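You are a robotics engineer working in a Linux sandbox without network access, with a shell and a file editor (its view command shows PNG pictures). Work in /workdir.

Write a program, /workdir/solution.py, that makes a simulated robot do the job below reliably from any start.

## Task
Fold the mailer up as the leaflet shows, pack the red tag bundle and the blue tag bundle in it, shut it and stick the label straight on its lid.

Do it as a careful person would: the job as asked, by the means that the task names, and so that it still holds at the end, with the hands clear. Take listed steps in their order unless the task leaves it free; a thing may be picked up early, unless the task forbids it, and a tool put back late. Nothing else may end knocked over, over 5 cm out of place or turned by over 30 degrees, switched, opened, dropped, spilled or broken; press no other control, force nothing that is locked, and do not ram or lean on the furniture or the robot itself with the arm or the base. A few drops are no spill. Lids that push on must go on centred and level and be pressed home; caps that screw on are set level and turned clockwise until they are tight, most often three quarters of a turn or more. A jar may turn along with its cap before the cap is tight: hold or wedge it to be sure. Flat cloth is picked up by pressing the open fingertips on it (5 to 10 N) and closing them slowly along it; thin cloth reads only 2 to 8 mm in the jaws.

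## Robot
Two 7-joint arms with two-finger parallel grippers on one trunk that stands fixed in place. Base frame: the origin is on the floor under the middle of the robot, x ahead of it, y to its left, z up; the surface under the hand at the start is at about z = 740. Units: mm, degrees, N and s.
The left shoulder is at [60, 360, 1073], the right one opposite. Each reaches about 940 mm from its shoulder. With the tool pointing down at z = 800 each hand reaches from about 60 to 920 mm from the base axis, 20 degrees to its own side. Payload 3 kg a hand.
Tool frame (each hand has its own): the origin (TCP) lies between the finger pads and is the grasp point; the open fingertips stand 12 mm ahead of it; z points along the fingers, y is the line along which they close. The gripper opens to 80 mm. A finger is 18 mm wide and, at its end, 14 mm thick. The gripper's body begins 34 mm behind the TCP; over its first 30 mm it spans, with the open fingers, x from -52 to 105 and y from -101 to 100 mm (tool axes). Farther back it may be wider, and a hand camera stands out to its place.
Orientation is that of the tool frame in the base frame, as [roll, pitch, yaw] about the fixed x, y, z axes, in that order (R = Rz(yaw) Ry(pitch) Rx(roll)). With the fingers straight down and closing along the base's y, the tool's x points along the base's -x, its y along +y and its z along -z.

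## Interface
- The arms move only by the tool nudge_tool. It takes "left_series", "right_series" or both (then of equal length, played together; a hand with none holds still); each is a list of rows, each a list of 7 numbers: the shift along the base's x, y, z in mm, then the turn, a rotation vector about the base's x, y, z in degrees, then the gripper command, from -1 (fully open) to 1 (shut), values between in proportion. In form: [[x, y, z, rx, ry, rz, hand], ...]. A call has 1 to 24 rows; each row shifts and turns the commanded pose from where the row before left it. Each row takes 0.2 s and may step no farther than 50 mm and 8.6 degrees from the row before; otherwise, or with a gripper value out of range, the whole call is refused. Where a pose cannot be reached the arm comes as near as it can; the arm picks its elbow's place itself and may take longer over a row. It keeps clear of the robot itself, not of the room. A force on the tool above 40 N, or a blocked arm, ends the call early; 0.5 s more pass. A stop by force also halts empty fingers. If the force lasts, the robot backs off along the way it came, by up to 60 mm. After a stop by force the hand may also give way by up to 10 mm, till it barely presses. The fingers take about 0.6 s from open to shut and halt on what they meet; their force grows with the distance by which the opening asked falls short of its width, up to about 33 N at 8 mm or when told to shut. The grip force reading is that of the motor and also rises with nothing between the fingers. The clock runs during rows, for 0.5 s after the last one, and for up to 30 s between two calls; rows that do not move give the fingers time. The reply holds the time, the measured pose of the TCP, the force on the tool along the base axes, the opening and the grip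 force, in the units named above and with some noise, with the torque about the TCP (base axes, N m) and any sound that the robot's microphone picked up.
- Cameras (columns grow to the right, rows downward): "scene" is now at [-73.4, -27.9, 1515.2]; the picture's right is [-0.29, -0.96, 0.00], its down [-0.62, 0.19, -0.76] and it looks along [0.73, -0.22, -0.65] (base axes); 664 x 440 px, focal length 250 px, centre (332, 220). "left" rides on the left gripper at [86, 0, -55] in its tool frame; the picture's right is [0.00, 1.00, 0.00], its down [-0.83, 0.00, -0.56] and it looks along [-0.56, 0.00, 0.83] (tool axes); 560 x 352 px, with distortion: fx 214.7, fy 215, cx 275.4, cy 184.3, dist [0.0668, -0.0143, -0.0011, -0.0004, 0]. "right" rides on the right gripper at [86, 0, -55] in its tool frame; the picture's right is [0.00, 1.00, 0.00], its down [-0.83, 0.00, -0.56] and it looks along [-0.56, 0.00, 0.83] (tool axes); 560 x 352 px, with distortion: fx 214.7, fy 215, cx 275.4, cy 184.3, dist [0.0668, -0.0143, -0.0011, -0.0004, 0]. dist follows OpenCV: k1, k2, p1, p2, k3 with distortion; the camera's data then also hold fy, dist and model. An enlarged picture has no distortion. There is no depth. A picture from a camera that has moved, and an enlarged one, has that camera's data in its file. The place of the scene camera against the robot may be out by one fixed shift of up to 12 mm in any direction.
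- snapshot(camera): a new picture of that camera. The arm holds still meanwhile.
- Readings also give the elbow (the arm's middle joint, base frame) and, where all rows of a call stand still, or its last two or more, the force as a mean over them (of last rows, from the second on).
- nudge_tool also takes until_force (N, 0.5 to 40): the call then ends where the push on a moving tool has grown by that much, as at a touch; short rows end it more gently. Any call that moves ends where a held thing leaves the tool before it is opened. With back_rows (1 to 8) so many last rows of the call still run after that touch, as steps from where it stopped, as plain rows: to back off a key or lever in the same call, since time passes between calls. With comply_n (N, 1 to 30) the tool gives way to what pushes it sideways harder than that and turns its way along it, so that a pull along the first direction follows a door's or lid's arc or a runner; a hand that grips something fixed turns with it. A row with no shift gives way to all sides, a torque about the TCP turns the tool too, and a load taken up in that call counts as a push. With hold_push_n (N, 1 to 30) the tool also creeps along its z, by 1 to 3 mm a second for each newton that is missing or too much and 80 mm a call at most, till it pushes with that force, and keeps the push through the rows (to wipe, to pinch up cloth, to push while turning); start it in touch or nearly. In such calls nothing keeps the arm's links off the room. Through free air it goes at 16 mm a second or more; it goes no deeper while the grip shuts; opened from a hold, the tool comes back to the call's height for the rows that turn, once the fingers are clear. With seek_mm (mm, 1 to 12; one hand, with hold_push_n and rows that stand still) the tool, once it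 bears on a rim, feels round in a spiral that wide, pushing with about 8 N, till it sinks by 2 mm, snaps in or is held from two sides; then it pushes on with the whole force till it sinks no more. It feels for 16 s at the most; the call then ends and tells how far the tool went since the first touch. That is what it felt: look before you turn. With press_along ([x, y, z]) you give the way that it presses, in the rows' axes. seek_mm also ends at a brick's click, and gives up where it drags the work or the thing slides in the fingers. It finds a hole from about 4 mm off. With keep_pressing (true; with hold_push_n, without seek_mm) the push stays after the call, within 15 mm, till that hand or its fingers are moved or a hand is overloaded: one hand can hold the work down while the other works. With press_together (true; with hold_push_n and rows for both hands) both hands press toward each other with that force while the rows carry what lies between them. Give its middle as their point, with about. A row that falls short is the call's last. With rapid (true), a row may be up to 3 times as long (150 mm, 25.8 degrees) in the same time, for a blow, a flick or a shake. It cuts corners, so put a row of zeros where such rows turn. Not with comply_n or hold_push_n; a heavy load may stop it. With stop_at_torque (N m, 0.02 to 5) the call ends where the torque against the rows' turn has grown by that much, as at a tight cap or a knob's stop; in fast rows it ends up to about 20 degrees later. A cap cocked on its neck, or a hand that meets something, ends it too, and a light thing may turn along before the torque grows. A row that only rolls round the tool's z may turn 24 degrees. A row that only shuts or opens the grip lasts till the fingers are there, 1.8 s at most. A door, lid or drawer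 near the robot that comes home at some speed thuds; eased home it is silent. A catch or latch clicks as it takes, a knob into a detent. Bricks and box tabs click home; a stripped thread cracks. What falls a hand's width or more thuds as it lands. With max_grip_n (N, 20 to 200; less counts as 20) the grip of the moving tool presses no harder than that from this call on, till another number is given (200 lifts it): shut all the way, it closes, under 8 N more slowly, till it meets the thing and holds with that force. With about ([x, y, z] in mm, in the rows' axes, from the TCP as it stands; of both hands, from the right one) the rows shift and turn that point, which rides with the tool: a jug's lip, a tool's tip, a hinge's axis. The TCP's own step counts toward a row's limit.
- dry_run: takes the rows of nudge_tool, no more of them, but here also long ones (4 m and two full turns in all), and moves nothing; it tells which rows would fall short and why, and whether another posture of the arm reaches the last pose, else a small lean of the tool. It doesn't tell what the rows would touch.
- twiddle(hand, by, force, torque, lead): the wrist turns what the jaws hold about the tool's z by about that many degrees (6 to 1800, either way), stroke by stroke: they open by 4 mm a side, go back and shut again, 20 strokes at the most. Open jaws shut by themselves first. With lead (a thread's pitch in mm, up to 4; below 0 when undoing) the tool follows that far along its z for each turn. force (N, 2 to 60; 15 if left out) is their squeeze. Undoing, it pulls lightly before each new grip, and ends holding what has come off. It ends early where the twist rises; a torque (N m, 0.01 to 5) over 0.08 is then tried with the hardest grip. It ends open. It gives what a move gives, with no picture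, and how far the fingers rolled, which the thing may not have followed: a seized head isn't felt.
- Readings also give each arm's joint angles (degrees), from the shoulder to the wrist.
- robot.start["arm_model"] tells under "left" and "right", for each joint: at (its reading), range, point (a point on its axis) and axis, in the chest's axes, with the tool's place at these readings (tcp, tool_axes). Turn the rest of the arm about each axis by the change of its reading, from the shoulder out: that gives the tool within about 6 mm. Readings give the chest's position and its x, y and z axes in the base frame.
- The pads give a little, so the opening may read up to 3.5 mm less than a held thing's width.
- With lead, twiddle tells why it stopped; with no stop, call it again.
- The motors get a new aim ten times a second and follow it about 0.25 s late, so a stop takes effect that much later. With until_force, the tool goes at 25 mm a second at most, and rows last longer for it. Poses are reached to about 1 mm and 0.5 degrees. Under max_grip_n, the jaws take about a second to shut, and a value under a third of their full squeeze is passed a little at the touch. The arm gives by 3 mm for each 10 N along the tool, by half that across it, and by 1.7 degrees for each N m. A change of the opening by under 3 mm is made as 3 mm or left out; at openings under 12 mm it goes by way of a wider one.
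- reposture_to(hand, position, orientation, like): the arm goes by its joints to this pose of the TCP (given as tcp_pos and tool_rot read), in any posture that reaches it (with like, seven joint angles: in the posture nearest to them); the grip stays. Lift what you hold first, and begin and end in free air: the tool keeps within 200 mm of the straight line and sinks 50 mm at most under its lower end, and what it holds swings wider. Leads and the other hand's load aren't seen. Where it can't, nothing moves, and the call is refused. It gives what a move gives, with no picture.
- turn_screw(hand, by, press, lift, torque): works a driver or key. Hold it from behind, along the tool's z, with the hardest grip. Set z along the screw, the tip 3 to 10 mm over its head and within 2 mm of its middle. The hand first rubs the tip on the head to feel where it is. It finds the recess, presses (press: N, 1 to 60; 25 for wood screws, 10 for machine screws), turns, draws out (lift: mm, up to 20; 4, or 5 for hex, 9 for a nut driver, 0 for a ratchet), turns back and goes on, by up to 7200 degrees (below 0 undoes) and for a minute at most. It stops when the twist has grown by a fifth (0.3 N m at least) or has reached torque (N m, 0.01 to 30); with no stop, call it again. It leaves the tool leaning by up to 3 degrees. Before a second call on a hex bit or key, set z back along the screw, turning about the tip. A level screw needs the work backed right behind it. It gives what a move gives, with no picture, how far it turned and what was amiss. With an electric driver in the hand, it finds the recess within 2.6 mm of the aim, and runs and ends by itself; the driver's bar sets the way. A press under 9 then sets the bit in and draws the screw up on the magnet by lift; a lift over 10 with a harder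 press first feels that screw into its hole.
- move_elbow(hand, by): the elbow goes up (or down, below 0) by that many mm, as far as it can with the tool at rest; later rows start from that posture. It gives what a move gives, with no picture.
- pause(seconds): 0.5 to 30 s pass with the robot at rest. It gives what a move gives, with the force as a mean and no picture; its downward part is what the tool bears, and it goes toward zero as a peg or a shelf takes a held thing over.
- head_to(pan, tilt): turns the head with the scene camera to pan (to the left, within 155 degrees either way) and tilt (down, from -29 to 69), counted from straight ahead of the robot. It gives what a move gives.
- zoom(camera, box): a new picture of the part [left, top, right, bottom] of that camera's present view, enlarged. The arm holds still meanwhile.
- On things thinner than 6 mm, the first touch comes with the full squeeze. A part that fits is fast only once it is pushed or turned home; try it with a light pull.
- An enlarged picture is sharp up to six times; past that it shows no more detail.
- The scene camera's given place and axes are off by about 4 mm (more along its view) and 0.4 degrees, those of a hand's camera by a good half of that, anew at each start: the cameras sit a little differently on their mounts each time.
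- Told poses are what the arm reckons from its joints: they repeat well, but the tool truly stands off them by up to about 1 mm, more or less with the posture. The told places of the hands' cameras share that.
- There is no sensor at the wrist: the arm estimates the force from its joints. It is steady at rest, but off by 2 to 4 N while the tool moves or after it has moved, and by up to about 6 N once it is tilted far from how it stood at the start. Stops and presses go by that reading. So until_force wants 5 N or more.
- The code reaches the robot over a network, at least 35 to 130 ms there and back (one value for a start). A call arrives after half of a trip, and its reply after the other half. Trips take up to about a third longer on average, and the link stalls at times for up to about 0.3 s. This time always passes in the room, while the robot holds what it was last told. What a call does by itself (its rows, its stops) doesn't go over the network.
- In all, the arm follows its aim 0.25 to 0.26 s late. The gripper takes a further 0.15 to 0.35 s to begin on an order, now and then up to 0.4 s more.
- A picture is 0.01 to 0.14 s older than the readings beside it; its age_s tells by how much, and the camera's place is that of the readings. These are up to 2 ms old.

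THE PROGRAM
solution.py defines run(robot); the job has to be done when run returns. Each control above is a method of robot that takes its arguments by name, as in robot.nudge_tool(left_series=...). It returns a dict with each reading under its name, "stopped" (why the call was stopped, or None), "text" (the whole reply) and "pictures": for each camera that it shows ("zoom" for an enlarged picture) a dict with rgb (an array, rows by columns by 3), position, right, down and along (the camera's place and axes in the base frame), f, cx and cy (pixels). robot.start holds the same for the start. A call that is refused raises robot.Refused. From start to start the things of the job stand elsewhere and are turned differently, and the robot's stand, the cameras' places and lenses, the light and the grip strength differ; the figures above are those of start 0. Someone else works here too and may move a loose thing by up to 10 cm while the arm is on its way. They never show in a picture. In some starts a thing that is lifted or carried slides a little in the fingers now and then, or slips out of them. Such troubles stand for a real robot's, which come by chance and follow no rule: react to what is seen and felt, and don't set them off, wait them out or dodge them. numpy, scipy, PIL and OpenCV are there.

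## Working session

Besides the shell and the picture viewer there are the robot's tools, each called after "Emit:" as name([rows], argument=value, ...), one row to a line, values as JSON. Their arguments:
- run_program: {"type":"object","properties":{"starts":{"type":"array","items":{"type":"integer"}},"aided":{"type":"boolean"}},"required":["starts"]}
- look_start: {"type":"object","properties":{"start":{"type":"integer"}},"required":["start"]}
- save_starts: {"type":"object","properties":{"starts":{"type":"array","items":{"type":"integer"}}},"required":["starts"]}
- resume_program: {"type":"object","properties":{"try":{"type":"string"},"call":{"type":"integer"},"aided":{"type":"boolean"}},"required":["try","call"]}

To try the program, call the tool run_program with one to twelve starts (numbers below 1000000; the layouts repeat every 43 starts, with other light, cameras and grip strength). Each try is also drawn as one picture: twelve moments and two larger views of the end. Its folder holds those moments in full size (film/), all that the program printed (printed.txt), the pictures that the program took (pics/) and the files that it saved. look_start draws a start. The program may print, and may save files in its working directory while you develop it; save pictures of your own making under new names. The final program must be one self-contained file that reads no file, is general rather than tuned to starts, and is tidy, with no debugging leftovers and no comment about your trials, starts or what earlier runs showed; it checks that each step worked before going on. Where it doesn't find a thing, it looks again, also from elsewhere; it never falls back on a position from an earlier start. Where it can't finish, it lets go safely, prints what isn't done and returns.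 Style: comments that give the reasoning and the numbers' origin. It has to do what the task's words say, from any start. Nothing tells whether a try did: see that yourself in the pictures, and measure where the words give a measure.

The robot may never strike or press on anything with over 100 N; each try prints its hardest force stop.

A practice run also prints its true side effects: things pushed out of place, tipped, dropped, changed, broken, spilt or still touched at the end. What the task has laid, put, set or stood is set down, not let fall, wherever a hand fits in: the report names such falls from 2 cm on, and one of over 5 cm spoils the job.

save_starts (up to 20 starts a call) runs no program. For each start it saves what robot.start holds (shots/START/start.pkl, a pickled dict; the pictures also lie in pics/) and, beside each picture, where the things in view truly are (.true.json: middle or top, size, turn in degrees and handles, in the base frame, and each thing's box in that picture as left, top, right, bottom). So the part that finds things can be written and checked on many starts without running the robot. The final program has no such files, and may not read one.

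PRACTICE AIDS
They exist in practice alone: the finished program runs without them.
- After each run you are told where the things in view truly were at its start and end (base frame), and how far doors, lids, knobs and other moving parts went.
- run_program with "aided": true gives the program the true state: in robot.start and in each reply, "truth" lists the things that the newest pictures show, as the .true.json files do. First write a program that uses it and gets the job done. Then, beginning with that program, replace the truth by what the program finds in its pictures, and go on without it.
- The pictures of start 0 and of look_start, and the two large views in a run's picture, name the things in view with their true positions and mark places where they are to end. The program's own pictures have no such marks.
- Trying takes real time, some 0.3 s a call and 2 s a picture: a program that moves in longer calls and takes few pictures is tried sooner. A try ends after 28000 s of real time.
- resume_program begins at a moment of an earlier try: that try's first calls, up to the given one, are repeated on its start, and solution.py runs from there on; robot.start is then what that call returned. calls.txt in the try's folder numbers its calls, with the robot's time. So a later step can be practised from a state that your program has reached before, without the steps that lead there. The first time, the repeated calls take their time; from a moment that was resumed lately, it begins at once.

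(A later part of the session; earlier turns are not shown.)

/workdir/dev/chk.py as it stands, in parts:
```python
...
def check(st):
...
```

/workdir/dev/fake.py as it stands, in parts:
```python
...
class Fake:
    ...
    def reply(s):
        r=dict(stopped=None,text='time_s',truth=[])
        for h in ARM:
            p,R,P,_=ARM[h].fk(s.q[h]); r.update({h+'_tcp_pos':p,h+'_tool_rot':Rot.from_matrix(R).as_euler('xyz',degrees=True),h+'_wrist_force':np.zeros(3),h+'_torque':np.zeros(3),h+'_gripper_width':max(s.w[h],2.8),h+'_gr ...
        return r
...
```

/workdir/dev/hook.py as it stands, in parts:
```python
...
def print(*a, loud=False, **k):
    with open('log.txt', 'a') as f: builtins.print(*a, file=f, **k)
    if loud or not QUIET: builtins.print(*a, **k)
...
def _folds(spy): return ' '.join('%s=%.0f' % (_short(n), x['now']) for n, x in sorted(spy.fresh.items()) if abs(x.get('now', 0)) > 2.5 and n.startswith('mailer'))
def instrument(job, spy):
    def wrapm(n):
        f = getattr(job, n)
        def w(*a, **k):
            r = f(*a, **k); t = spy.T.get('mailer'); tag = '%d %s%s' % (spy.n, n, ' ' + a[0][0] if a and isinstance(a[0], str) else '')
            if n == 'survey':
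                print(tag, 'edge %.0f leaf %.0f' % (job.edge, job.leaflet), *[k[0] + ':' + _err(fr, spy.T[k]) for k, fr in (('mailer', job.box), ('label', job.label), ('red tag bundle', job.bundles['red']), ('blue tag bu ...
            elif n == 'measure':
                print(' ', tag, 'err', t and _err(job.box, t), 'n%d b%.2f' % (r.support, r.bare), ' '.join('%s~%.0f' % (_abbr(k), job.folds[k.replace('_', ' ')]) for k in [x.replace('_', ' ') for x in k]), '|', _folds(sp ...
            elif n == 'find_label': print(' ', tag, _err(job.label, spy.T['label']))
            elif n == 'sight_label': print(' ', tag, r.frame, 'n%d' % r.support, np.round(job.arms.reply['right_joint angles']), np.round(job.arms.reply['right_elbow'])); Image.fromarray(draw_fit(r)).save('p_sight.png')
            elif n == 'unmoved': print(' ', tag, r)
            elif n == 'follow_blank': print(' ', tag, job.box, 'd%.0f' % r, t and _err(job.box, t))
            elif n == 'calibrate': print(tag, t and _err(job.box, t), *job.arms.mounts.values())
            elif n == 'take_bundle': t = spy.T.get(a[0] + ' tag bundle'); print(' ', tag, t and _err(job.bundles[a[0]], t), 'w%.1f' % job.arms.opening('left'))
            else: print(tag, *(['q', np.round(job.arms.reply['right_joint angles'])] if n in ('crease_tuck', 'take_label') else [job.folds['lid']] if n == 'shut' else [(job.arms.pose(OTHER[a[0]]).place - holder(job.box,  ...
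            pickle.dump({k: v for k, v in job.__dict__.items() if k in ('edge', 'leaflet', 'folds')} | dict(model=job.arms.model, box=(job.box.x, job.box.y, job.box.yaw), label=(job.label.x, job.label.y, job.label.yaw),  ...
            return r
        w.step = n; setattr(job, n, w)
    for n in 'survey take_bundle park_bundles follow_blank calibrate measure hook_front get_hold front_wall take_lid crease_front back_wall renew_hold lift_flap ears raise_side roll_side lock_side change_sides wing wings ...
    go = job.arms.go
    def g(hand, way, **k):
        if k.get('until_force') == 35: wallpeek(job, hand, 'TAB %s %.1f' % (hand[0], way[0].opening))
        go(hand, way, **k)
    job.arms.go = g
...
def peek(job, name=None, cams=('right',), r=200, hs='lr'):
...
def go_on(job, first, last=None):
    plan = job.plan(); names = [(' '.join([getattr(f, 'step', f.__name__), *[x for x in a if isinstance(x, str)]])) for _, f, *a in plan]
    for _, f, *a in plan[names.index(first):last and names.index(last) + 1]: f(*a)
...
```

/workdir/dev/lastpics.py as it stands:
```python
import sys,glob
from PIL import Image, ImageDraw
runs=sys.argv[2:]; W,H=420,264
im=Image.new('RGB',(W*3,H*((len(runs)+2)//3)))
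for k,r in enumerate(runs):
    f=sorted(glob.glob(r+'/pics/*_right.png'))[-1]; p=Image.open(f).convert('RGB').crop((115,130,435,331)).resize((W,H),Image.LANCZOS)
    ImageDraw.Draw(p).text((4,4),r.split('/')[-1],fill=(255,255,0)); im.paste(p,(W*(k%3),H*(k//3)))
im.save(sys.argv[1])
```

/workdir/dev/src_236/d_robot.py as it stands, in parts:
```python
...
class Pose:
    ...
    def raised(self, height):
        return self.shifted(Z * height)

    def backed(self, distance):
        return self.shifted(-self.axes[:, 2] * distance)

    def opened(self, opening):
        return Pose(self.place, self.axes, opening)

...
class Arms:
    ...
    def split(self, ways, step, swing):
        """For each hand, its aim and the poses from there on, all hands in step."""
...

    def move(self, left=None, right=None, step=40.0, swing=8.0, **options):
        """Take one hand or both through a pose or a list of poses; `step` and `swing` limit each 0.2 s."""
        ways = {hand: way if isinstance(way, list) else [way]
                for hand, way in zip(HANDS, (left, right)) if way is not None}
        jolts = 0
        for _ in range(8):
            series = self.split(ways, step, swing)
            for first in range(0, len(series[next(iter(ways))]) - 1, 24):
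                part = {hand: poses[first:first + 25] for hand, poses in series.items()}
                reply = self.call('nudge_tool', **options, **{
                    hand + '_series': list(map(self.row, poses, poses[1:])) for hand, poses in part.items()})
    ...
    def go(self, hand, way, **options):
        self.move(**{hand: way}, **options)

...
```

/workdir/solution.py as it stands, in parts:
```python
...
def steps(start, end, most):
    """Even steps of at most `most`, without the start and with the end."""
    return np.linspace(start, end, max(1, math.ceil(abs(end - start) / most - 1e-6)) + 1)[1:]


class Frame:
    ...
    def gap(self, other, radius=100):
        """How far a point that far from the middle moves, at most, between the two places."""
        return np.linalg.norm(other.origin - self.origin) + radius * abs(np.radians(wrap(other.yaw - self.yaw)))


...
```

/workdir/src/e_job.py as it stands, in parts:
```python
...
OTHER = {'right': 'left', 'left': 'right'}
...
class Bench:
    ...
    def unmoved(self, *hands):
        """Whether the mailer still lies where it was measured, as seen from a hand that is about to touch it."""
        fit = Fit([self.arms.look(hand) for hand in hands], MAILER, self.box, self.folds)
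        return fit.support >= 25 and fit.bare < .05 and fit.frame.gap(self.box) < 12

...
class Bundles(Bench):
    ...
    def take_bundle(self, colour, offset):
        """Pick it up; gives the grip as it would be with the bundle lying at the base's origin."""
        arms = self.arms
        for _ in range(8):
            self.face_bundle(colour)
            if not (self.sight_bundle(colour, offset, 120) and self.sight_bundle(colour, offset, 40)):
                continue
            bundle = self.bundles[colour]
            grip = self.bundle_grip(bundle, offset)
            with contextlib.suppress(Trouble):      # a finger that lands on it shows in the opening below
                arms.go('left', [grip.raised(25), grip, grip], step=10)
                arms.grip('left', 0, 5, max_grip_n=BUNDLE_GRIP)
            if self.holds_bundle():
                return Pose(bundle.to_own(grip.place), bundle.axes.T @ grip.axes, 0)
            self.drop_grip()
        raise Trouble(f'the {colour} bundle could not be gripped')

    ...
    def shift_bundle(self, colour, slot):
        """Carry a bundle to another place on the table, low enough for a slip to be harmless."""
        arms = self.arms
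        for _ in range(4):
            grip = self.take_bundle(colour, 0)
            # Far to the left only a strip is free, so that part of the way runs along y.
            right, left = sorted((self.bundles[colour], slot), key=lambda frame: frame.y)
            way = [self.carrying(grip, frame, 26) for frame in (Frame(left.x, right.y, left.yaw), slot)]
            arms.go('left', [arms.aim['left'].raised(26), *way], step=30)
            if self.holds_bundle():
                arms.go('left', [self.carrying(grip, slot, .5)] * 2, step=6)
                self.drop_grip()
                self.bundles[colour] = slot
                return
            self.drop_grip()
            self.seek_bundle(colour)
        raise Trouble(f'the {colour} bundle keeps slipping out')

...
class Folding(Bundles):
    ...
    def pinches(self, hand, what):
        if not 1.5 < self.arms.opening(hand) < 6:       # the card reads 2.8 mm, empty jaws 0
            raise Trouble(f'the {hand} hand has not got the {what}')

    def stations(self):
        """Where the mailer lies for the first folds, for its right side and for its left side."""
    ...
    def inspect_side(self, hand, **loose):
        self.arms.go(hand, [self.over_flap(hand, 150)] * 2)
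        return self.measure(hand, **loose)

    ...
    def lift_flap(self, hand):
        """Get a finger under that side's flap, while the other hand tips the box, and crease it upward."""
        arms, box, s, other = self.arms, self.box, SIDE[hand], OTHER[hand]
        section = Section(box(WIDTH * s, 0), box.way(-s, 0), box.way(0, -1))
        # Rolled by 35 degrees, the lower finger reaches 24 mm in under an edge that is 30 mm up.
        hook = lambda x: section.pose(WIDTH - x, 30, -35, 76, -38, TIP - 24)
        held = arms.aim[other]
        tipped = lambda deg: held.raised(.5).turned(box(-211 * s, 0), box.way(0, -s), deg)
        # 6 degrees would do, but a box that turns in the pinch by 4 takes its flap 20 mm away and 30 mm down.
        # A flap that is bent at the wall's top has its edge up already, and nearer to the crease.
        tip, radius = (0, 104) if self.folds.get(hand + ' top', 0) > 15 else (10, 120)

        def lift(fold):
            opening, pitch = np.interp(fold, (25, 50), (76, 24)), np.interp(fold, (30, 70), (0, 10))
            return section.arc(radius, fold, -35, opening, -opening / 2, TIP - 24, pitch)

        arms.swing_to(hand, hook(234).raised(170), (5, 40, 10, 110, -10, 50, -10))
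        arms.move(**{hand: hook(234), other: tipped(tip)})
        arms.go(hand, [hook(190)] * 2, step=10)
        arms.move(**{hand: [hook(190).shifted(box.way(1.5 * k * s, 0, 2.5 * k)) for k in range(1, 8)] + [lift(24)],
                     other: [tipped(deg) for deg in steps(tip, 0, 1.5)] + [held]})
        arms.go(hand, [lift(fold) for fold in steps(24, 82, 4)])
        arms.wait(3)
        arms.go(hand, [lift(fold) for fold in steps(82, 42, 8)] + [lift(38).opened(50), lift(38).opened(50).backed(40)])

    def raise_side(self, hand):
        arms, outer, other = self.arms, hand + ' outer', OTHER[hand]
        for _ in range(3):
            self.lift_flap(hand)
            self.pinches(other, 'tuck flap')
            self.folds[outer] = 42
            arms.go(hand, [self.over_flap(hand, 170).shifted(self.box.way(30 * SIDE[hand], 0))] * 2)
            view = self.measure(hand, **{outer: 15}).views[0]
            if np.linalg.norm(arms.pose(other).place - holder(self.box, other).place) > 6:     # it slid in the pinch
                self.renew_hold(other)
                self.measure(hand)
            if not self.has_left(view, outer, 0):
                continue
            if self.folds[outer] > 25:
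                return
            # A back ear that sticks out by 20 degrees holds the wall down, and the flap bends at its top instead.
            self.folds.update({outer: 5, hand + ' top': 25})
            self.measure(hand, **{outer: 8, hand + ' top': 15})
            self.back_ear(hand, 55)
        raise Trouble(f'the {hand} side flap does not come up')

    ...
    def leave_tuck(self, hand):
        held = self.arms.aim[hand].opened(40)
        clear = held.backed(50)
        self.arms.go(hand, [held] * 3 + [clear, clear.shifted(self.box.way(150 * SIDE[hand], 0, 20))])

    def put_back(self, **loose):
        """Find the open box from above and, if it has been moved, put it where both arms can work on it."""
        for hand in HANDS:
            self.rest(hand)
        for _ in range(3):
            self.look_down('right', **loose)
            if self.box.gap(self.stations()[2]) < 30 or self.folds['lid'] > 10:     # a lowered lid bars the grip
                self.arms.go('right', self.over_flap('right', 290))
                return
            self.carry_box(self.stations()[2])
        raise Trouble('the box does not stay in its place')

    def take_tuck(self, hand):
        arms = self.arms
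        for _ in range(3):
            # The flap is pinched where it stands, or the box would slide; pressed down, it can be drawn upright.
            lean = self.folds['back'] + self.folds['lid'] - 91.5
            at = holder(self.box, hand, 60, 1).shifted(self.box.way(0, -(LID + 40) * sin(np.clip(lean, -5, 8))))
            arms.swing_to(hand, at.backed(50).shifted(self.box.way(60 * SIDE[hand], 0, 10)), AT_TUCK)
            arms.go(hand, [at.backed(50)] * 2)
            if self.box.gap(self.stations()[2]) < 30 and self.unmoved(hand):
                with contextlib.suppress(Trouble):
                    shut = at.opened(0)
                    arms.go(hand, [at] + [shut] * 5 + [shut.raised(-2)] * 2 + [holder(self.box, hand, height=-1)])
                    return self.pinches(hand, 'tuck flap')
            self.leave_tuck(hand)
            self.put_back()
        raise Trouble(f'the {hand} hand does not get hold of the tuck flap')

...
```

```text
truly, at the start (base frame, mm): mailer middle [568.0, -24.0, 741.0], turned -107.0 degrees; red tag bundle middle [760.0, 146.0, 748.0], turned -170.0 degrees; mailer inside top [572.0, -25.0, 743.0], turned -107.0 degrees; blue tag bundle middle [622.0, 377.0, 748.0], turned -140.0 degrees; label middle [598.0, -354.0, 815.0], turned -58.0 degrees; label feeder middle [632.0, -332.0, 777.0], turned -58.0 degrees; mailer left inner wall middle [622.0, 148.0, 741.0], turned to 0.0 degrees (shut 90.0, open 0.0); mailer left wall top middle [612.0, 118.0, 741.0], turned to 0.0 degrees (shut 90.0, open 0.0); mailer left front ear middle [523.0, 104.0, 741.0], turned to -0.0 degrees (shut 90.0, open 0.0); mailer right inner wall middle [515.0, -196.0, 741.0], turned to 0.0 degrees (shut 90.0, open 0.0); mailer right wall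 top middle [524.0, -166.0, 741.0], turned to 0.0 degrees (shut 90.0, open 0.0); mailer right back ear middle [614.0, -152.0, 741.0], turned to 0.0 degrees (shut 90.0, open 0.0); mailer left outer wall middle [603.0, 88.0, 741.0], turned to -0.0 degrees (shut 90.0, open 0.0); mailer right outer wall middle [534.0, -136.0, 741.0], turned to -0.0 degrees (shut 90.0, open 0.0); mailer right lid wing middle [696.0, -166.0, 741.0], turned to 0.0 degrees (shut 90.0, open 0.0); mailer right front ear middle [459.0, -104.0, 741.0], turned to -0.0 degrees (shut 90.0, open 0.0)
truly, at the end (base frame, mm): mailer middle [613.0, -56.0, 741.0], turned -108.0 degrees; red tag bundle middle [609.0, -86.0, 751.0], turned 161.0 degrees; mailer inside top [617.0, -57.0, 743.0], turned -108.0 degrees; blue tag bundle middle [627.0, -29.0, 751.0], turned 163.0 degrees; label middle [606.0, -75.0, 798.0], turned -108.0 degrees; label feeder middle [632.0, -332.0, 777.0], turned -58.0 degrees; head plate middle [640.0, 497.0, 758.0], turned 0.0 degrees; plate rest middle [640.0, 536.0, 746.0], turned -90.0 degrees; stripper plate middle [640.0, 575.0, 756.0], turned 0.0 degrees; mailer right wall top middle [587.0, -137.0, 799.0], turned to 88.8 degrees (shut 90.0, open 0.0); mailer right outer wall middle [586.0, -141.0, 770.0], turned to 89.5 degrees (shut 90.0, open 0.0); mailer right front ear middle [558.0, -128.0, 769.0], turned to 89.5 degrees (shut 90.0, open 0.0); mailer right lid wing middle [590.0, -130.0, 775.0], turned to 88.9 degrees (shut 90.0, open 0.0); mailer right inner wall middle [588.0, -134.0, 771.0], turned to 90.4 degrees (shut 90.0, open 0.0); mailer right back ear middle [616.0, -146.0, 768.0], turned to 89.5 degrees (shut 90.0, open 0.0); punch block middle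 [675.0, 670.0, 762.0], turned -90.0 degrees
truly, parts that move: mailer left inner wall turns from 90 (shut) to 0 (open) degrees: 0 at the start, -1 to 99.1 on the way, 89.1 at the end; mailer left wall top turns from 90 (shut) to 0 (open) degrees: 0 at the start, -1.4 to 99.3 on the way, 90.2 at the end; mailer left front ear turns from 90 (shut) to 0 (open) degrees: -0 at the start, -56.1 to 149.5 on the way, 89.5 at the end; mailer right inner wall turns from 90 (shut) to 0 (open) degrees: 0 at the start, -1.1 to 100.1 on the way, 90.4 at the end; mailer right wall top turns from 90 (shut) to 0 (open) degrees: 0 at the start, -1.5 to 97.8 on the way, 88.8 at the end; mailer right back ear turns from 90 (shut) to 0 (open) degrees: 0 at the start, -6.7 to 143 on the way, 89.5 at the end; mailer left outer wall turns from 90 (shut) to 0 (open) degrees: -0 at the start, -5.4 to 90.4 on the way, 89.5 at the end; mailer right outer wall turns from 90 (shut) to 0 (open) degrees: -0 at the start, -4 to 90.4 on the way, 89.5 at the end

start 554: the program ran to its end; ended at 790 s after 379 calls; force stops 4, the hardest at 40 N; side effects: none; picture: runs/241_start554/film.png
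truly, at the start (base frame, mm): mailer middle [437.0, -98.0, 741.0], turned -55.0 degrees; red tag bundle middle [378.0, 174.0, 748.0], turned 42.0 degrees; mailer inside top [440.0, -96.0, 743.0], turned -55.0 degrees; blue tag bundle middle [551.0, 240.0, 748.0], turned 172.0 degrees; label middle [624.0, -447.0, 815.0], turned -115.0 degrees; mailer right front ear middle [432.0, -234.0, 741.0], turned to -0.0 degrees (shut 90.0, open 0.0); mailer right wall top middle [522.0, -221.0, 741.0], turned to 0.0 degrees (shut 90.0, open 0.0); mailer right inner wall middle [539.0, -247.0, 741.0], turned to 0.0 degrees (shut 90.0, open 0.0); mailer right outer wall middle [504.0, -195.0, 741.0], turned to -0.0 degrees (shut 90.0, open 0.0); mailer front wall middle [369.0, -145.0, 741.0], turned to 0.0 degrees (shut 90.0, open 0.0); mailer right back ear middle [566.0, -142.0, 741.0], turned to 0.0 degrees (shut 90.0, open 0.0); head plate middle [490.0, 397.0, 758.0], turned 0.0 degrees; mailer left lid wing middle [517.0, 75.0, 741.0], turned to 0.0 degrees (shut 90.0, open 0.0); mailer tuck flap middle [635.0, 38.0, 741.0], turned to -0.0 degrees (shut 90.0, open 0.0); mailer back wall middle [505.0, -51.0, 741.0], turned to -0.0 degrees (shut 90.0, open 0.0); plate rest middle [490.0, 436.0, 746.0], turned -90.0 degrees
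truly, at the end (base frame, mm): mailer middle [519.0, -51.0, 741.0], turned -109.0 degrees; red tag bundle middle [513.0, -83.0, 751.0], turned 160.0 degrees; mailer inside top [523.0, -52.0, 743.0], turned -109.0 degrees; blue tag bundle middle [533.0, -26.0, 751.0], turned 161.0 degrees; label middle [516.0, -73.0, 798.0], turned -110.0 degrees; hole punch middle [525.0, 570.0, 770.0], turned -90.0 degrees; stripper plate middle [490.0, 475.0, 756.0], turned 0.0 degrees; stop pin middle [570.0, 570.0, 788.0], turned -90.0 degrees; head plate middle [490.0, 397.0, 758.0], turned 0.0 degrees; plate rest middle [490.0, 436.0, 746.0], turned -90.0 degrees; punch block middle [525.0, 570.0, 762.0], turned -90.0 degrees; stop pin middle [615.0, 570.0, 788.0], turned -90.0 degrees; label feeder middle [660.0, -464.0, 777.0], turned -115.0 degrees; mailer right wall top middle [491.0, -131.0, 799.0], turned to 87.3 degrees (shut 90.0, open 0.0); mailer right back ear middle [519.0, -141.0, 768.0], turned to 89.5 degrees (shut 90.0, open 0.0); mailer right outer wall middle [490.0, -134.0, 770.0], turned to 89.5 degrees (shut 90.0, open 0.0)
truly, parts that move: mailer right front ear turns from 90 (shut) to 0 (open) degrees: -0 at the start, -70.2 to 146.9 on the way, 89.5 at the end; mailer right wall top turns from 90 (shut) to 0 (open) degrees: 0 at the start, -2.4 to 98 on the way, 87.3 at the end; mailer right inner wall turns from 90 (shut) to 0 (open) degrees: 0 at the start, -2 to 109.2 on the way, 92 at the end; mailer right outer wall turns from 90 (shut) to 0 (open) degrees: -0 at the start, -5.7 to 90.4 on the way, 89.5 at the end; mailer front wall turns from 90 (shut) to 0 (open) degrees: 0 at the start, 0 to 160.5 on the way, 89.3 at the end; mailer right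 back ear turns from 90 (shut) to 0 (open) degrees: 0 at the start, -7.4 to 140.7 on the way, 89.5 at the end; mailer left lid wing turns from 90 (shut) to 0 (open) degrees: 0 at the start, -1.1 to 159.9 on the way, 89.4 at the end; mailer tuck flap turns from 90 (shut) to 0 (open) degrees: -0 at the start, -15.9 to 111.8 on the way, 88 at the end

start 555: the program ran to its end; ended at 719 s after 330 calls; force stops 0; side effects: none; picture: runs/241_start555/film.png
truly, at the start (base frame, mm): mailer middle [521.0, -156.0, 741.0], turned -102.0 degrees; red tag bundle middle [504.0, 138.0, 748.0], turned -29.0 degrees; mailer inside top [525.0, -156.0, 743.0], turned -102.0 degrees; blue tag bundle middle [681.0, 197.0, 748.0], turned -118.0 degrees; label middle [515.0, -558.0, 815.0], turned -86.0 degrees; mailer left inner wall middle [559.0, 20.0, 741.0], turned to 0.0 degrees (shut 90.0, open 0.0); mailer left wall top middle [552.0, -10.0, 741.0], turned to 0.0 degrees (shut 90.0, open 0.0); mailer left back ear middle [623.0, -67.0, 741.0], turned to 0.0 degrees (shut 90.0, open 0.0); mailer left outer wall middle [545.0, -41.0, 741.0], turned to -0.0 degrees (shut 90.0, open 0.0); mailer right back ear middle [577.0, -279.0, 741.0], turned to 0.0 degrees (shut 90.0, open 0.0); mailer left lid wing middle [702.0, -94.0, 741.0], turned to 0.0 degrees (shut 90.0, open 0.0); mailer right inner wall middle [483.0, -332.0, 741.0], turned to 0.0 degrees (shut 90.0, open 0.0); mailer right wall top middle [490.0, -301.0, 741.0], turned to 0.0 degrees (shut 90.0, open 0.0); mailer right outer wall middle [496.0, -270.0, 741.0], turned to -0.0 degrees (shut 90.0, open 0.0); mailer right lid wing middle [661.0, -286.0, 741.0], turned to 0.0 degrees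 (shut 90.0, open 0.0); mailer left front ear middle [464.0, -32.0, 741.0], turned to -0.0 degrees (shut 90.0, open 0.0)
truly, at the end (base frame, mm): mailer middle [583.0, -55.0, 741.0], turned -109.0 degrees; red tag bundle middle [577.0, -85.0, 751.0], turned -19.0 degrees; mailer inside top [587.0, -57.0, 743.0], turned -109.0 degrees; blue tag bundle middle [597.0, -29.0, 751.0], turned -19.0 degrees; label middle [577.0, -78.0, 798.0], turned -109.0 degrees; hole punch middle [485.0, 520.0, 770.0], turned -90.0 degrees; hole punch middle [530.0, 520.0, 770.0], turned -90.0 degrees; hole punch middle [575.0, 520.0, 770.0], turned -90.0 degrees; stop pin middle [620.0, 520.0, 788.0], turned -90.0 degrees; stripper plate middle [540.0, 425.0, 756.0], turned 0.0 degrees; punch block middle [575.0, 520.0, 762.0], turned -90.0 degrees; plate rest middle [540.0, 386.0, 746.0], turned -90.0 degrees; head plate middle [540.0, 347.0, 758.0], turned 0.0 degrees; stop pin middle [665.0, 520.0, 788.0], turned -91.0 degrees; label feeder middle [555.0, -555.0, 777.0], turned -86.0 degrees; mailer right wall top middle [556.0, -136.0, 799.0], turned to 90.1 degrees (shut 90.0, open 0.0)
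truly, parts that move: mailer left inner wall turns from 90 (shut) to 0 (open) degrees: 0 at the start, -2.1 to 99.7 on the way, 89 at the end; mailer left wall top turns from 90 (shut) to 0 (open) degrees: 0 at the start, -2.6 to 99.3 on the way, 90.2 at the end; mailer left back ear turns from 90 (shut) to 0 (open) degrees: 0 at the start, -1.1 to 140.8 on the way, 89.5 at the end; mailer left outer wall turns from 90 (shut) to 0 (open) degrees: -0 at the start, -5.7 to 90.4 on the way, 89.5 at the end; mailer right back ear turns from 90 (shut) to 0 (open) degrees: 0 at the start, -6.6 to 142.8 on the way, 89.5 at the end; mailer left lid wing turns from 90 (shut) to 0 (open) degrees: 0 at the start, -1.3 to 159 on the way, 88.9 at the end; mailer right inner wall turns from 90 (shut) to 0 (open) degrees: 0 at the start, -1.8 to 99.1 on the way, 89.2 at the end; mailer right wall top turns from 90 (shut) to 0 (open) degrees: 0 at the start, -2.2 to 99.1 on the way, 90.1 at the end
```

```bash
cd /workdir; for d in runs/241_start*; do echo $d $(cat $d/printed.txt); done; python3 dev/lastpics.py t.png runs/241_start*
```

```text
runs/241_start544
runs/241_start545
runs/241_start546
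runs/241_start547
runs/241_start548 Stopped: the right hand has not got the tuck flap. Not done: the left wall, the lid's wings, the tuck flap, packing the bundles, shutting the lid, the label.
runs/241_start549
runs/241_start550
runs/241_start551
runs/241_start552
runs/241_start553
runs/241_start554
runs/241_start555
```

```bash
cd /workdir; cmp solution.py dev/plain_241.py && echo same; tail -42 runs/241_start548/calls.txt | tr '\n' ';'; echo; ls runs/241_start548/pics/*.png | tail -12
```

```text
same
191 358.0 s nudge_tool;192 360.5 s nudge_tool;193 364.5 s nudge_tool;194 365.6 s nudge_tool;195 367.0 s nudge_tool;196 368.8 s nudge_tool;197 371.8 s nudge_tool;198 374.4 s nudge_tool;199 376.2 s nudge_tool;200 379.4 s nudge_tool;201 379.5 s snapshot;202 381.3 s reposture_to;203 382.5 s nudge_tool;204 382.6 s snapshot;205 386.3 s nudge_tool;206 388.5 s nudge_tool;207 388.6 s snapshot;208 391.0 s reposture_to;209 392.2 s nudge_tool;210 393.4 s nudge_tool;211 398.8 s nudge_tool;212 400.0 s nudge_tool;213 404.6 s pause;214 407.6 s nudge_tool;215 412.1 s nudge_tool;216 414.2 s nudge_tool;217 418.8 s nudge_tool;218 421.6 s nudge_tool;219 425.3 s pause;220 428.3 s nudge_tool;221 431.5 s nudge_tool;222 431.6 s snapshot;223 434.3 s reposture_to;224 435.9 s nudge_tool;225 437.7 s nudge_tool;226 438.2 s nudge_tool;227 440.8 s nudge_tool;228 444.4 s nudge_tool;229 448.0 s pause;230 450.0 s nudge_tool;231 453.4 s nudge_tool;232 456.1 s nudge_tool;
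runs/241_start548/pics/126_right.png
runs/241_start548/pics/132_left.png
runs/241_start548/pics/133_right.png
runs/241_start548/pics/152_left.png
runs/241_start548/pics/175_right.png
runs/241_start548/pics/186_right.png
runs/241_start548/pics/204_right.png
runs/241_start548/pics/214_right.png
runs/241_start548/pics/240_right.png
runs/241_start548/pics/243_right.png
runs/241_start548/pics/246_left.png
runs/241_start548/pics/263_left.png
```

View /workdir/t.png

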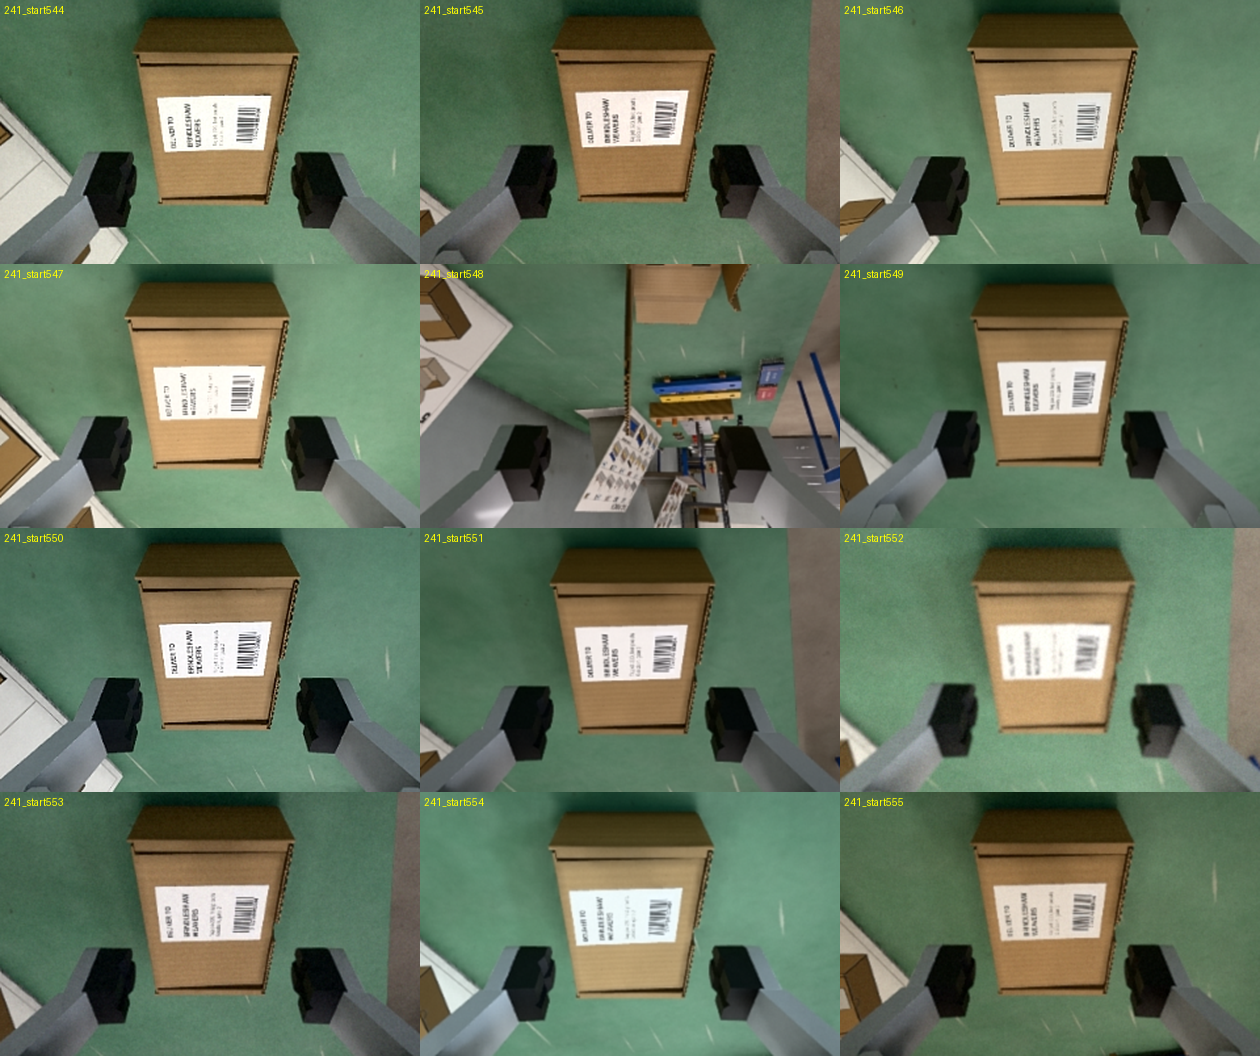

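View /workdir/runs/241_start548/film.png

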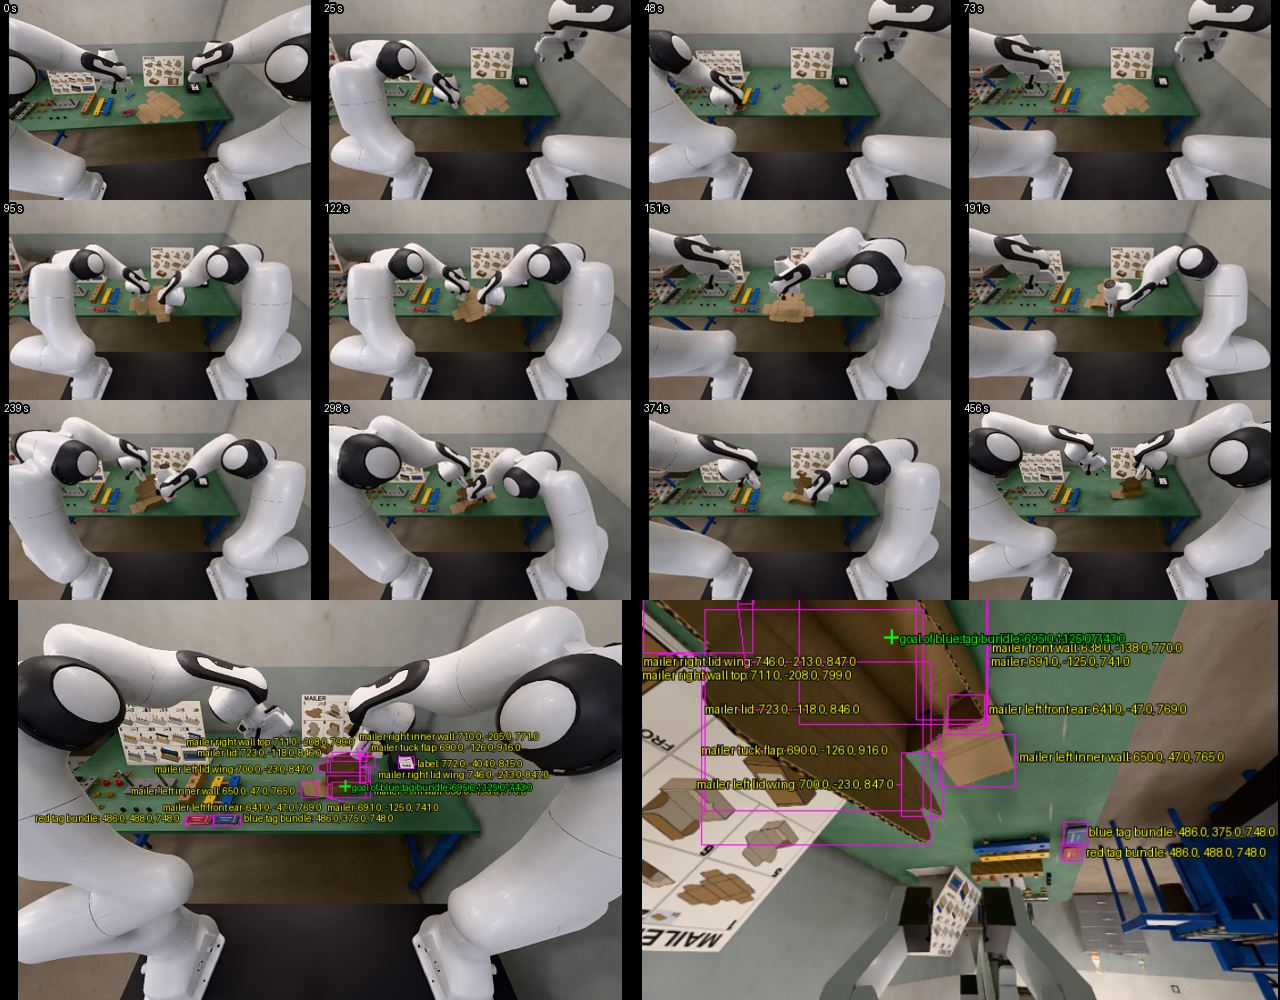

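```bash
cd /workdir; cp -r src dev/src_241; python3 - <<'P'
def rep(a,b):
    global s
    assert s.count(a)==1,a
    s=s.replace(a,b)
p='src/d_robot.py'; s=open(p).read()
rep('''    def move(self, left=None, right=None, step=40.0, swing=8.0, **options):
        """Take one hand or both through a pose or a list of poses; `step` and `swing` limit each 0.2 s."""
''','''    def move(self, left=None, right=None, step=40.0, swing=8.0, check=lambda: None, **options):
        """Take one hand or both through a pose or a list of poses; `step` and `swing` limit each 0.2 s.

        `check` is called at the start and after each stop, and raises Trouble if the move must not go on.
        """
''')
rep('''        for _ in range(8):
            series = self.split(ways, step, swing)
''','''        for _ in range(8):
            check()
            series = self.split(ways, step, swing)
''')
open(p,'w').write(s)
p='src/e_job.py'; s=open(p).read()
rep('''        held = arms.aim[other]
        tipped =''','''        held, check = arms.aim[other], lambda: self.pinches(other, 'tuck flap')
        tipped =''')
rep('''        arms.go(hand, [hook(190)] * 2, step=10)
''','''        arms.go(hand, [hook(190)] * 2, step=10, check=check)
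''')
rep('''steps(tip, 0, 1.5)] + [held]})
        arms.go(hand, [lift(fold) for fold in steps(24, 82, 4)])
''','''steps(tip, 0, 1.5)] + [held]}, check=check)
        arms.go(hand, [lift(fold) for fold in steps(24, 82, 4)], check=check)
''')
rep('''lift(38).opened(50).backed(40)])

''','''lift(38).opened(50).backed(40)])
        check()

    def regain_hold(self, hand):
        """Take that hand out from under its flap, and have the other one pinch the tuck flap wherever it is now."""
        clear = self.arms.aim[hand].opened(76).backed(50)
        self.arms.go(hand, [self.arms.aim[hand].opened(76)] * 3 + [clear, clear.raised(150)], step=20)
        self.leave_tuck(OTHER[hand])
        self.put_back(**{hand + ' outer': 15, 'lid': 10})
        self.inspect_side(hand, **{hand + ' outer': 10, 'lid': 5})
        self.take_tuck(OTHER[hand])
        self.inspect_side(hand)

''')
rep('''        for _ in range(3):
            self.lift_flap(hand)
            self.pinches(other, 'tuck flap')
''','''        for _ in range(4):
            try:
                self.lift_flap(hand)
            except Trouble:     # the tipped box has slipped out of the pinch, or the finger has met something
                self.regain_hold(hand)
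                continue
''')
rep('''    def put_back(self, **loose):
''','''    def may_stay(self):
        """Whether the box is at the third station, or cannot be carried: that takes its right wall and a raised lid."""
        return self.box.gap(self.stations()[2]) < 30 or 'right inner' not in self.folds or self.folds['lid'] > 10

    def put_back(self, **loose):
''')
rep('''            if self.box.gap(self.stations()[2]) < 30 or self.folds['lid'] > 10:     # a lowered lid bars the grip
''','''            if self.may_stay():
''')
rep('''            if self.box.gap(self.stations()[2]) < 30 and self.unmoved(hand):
''','''            if self.may_stay() and self.unmoved(hand):
''')
open(p,'w').write(s)
P
cat >> dev/hook.py <<'P'
def inject_slips(job):
    arms = job.arms; move, lift = arms.move, job.lift_flap; done = set(); live = []; seed = int(abs(job.arms.reply['left_tcp_pos'][0]) * 10)
    def l(hand):
        live[:] = [] if hand in done else [hand, 0]; done.add(hand)
        try: lift(hand)
        finally: live[:] = []
    def m(*a, **k):
        if live:
            live[1] += 1
            if live[1] == 2 + (seed + len(done)) % 2:
                other = OTHER[live[0]]; print('DROP', live, loud=True); live[:] = []
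                move(**{other: [arms.aim[other].opened(16)] * 6 + [arms.aim[other].opened(0)] * 5}); peek(job, 'drop' + other[0], ('left', 'right'))
        move(*a, **k)
    job.lift_flap, arms.move = l, m
P
sed -i "s/ renew_hold lift_flap / renew_hold regain_hold lift_flap /" dev/hook.py
dev/b.sh; cat >> solution.py <<'P'
def MAIN(job):
    inject_slips(job); go_on(job, 'survey', 'lock_side left'); peek(job, 'end', ('left', 'right')); print('DONE', _folds(job.arms.robot), loud=True)
P
python3 -m py_compile solution.py; cat src/[a-y]_*.py | awk 'length>120'
```

```text
(no output)
```

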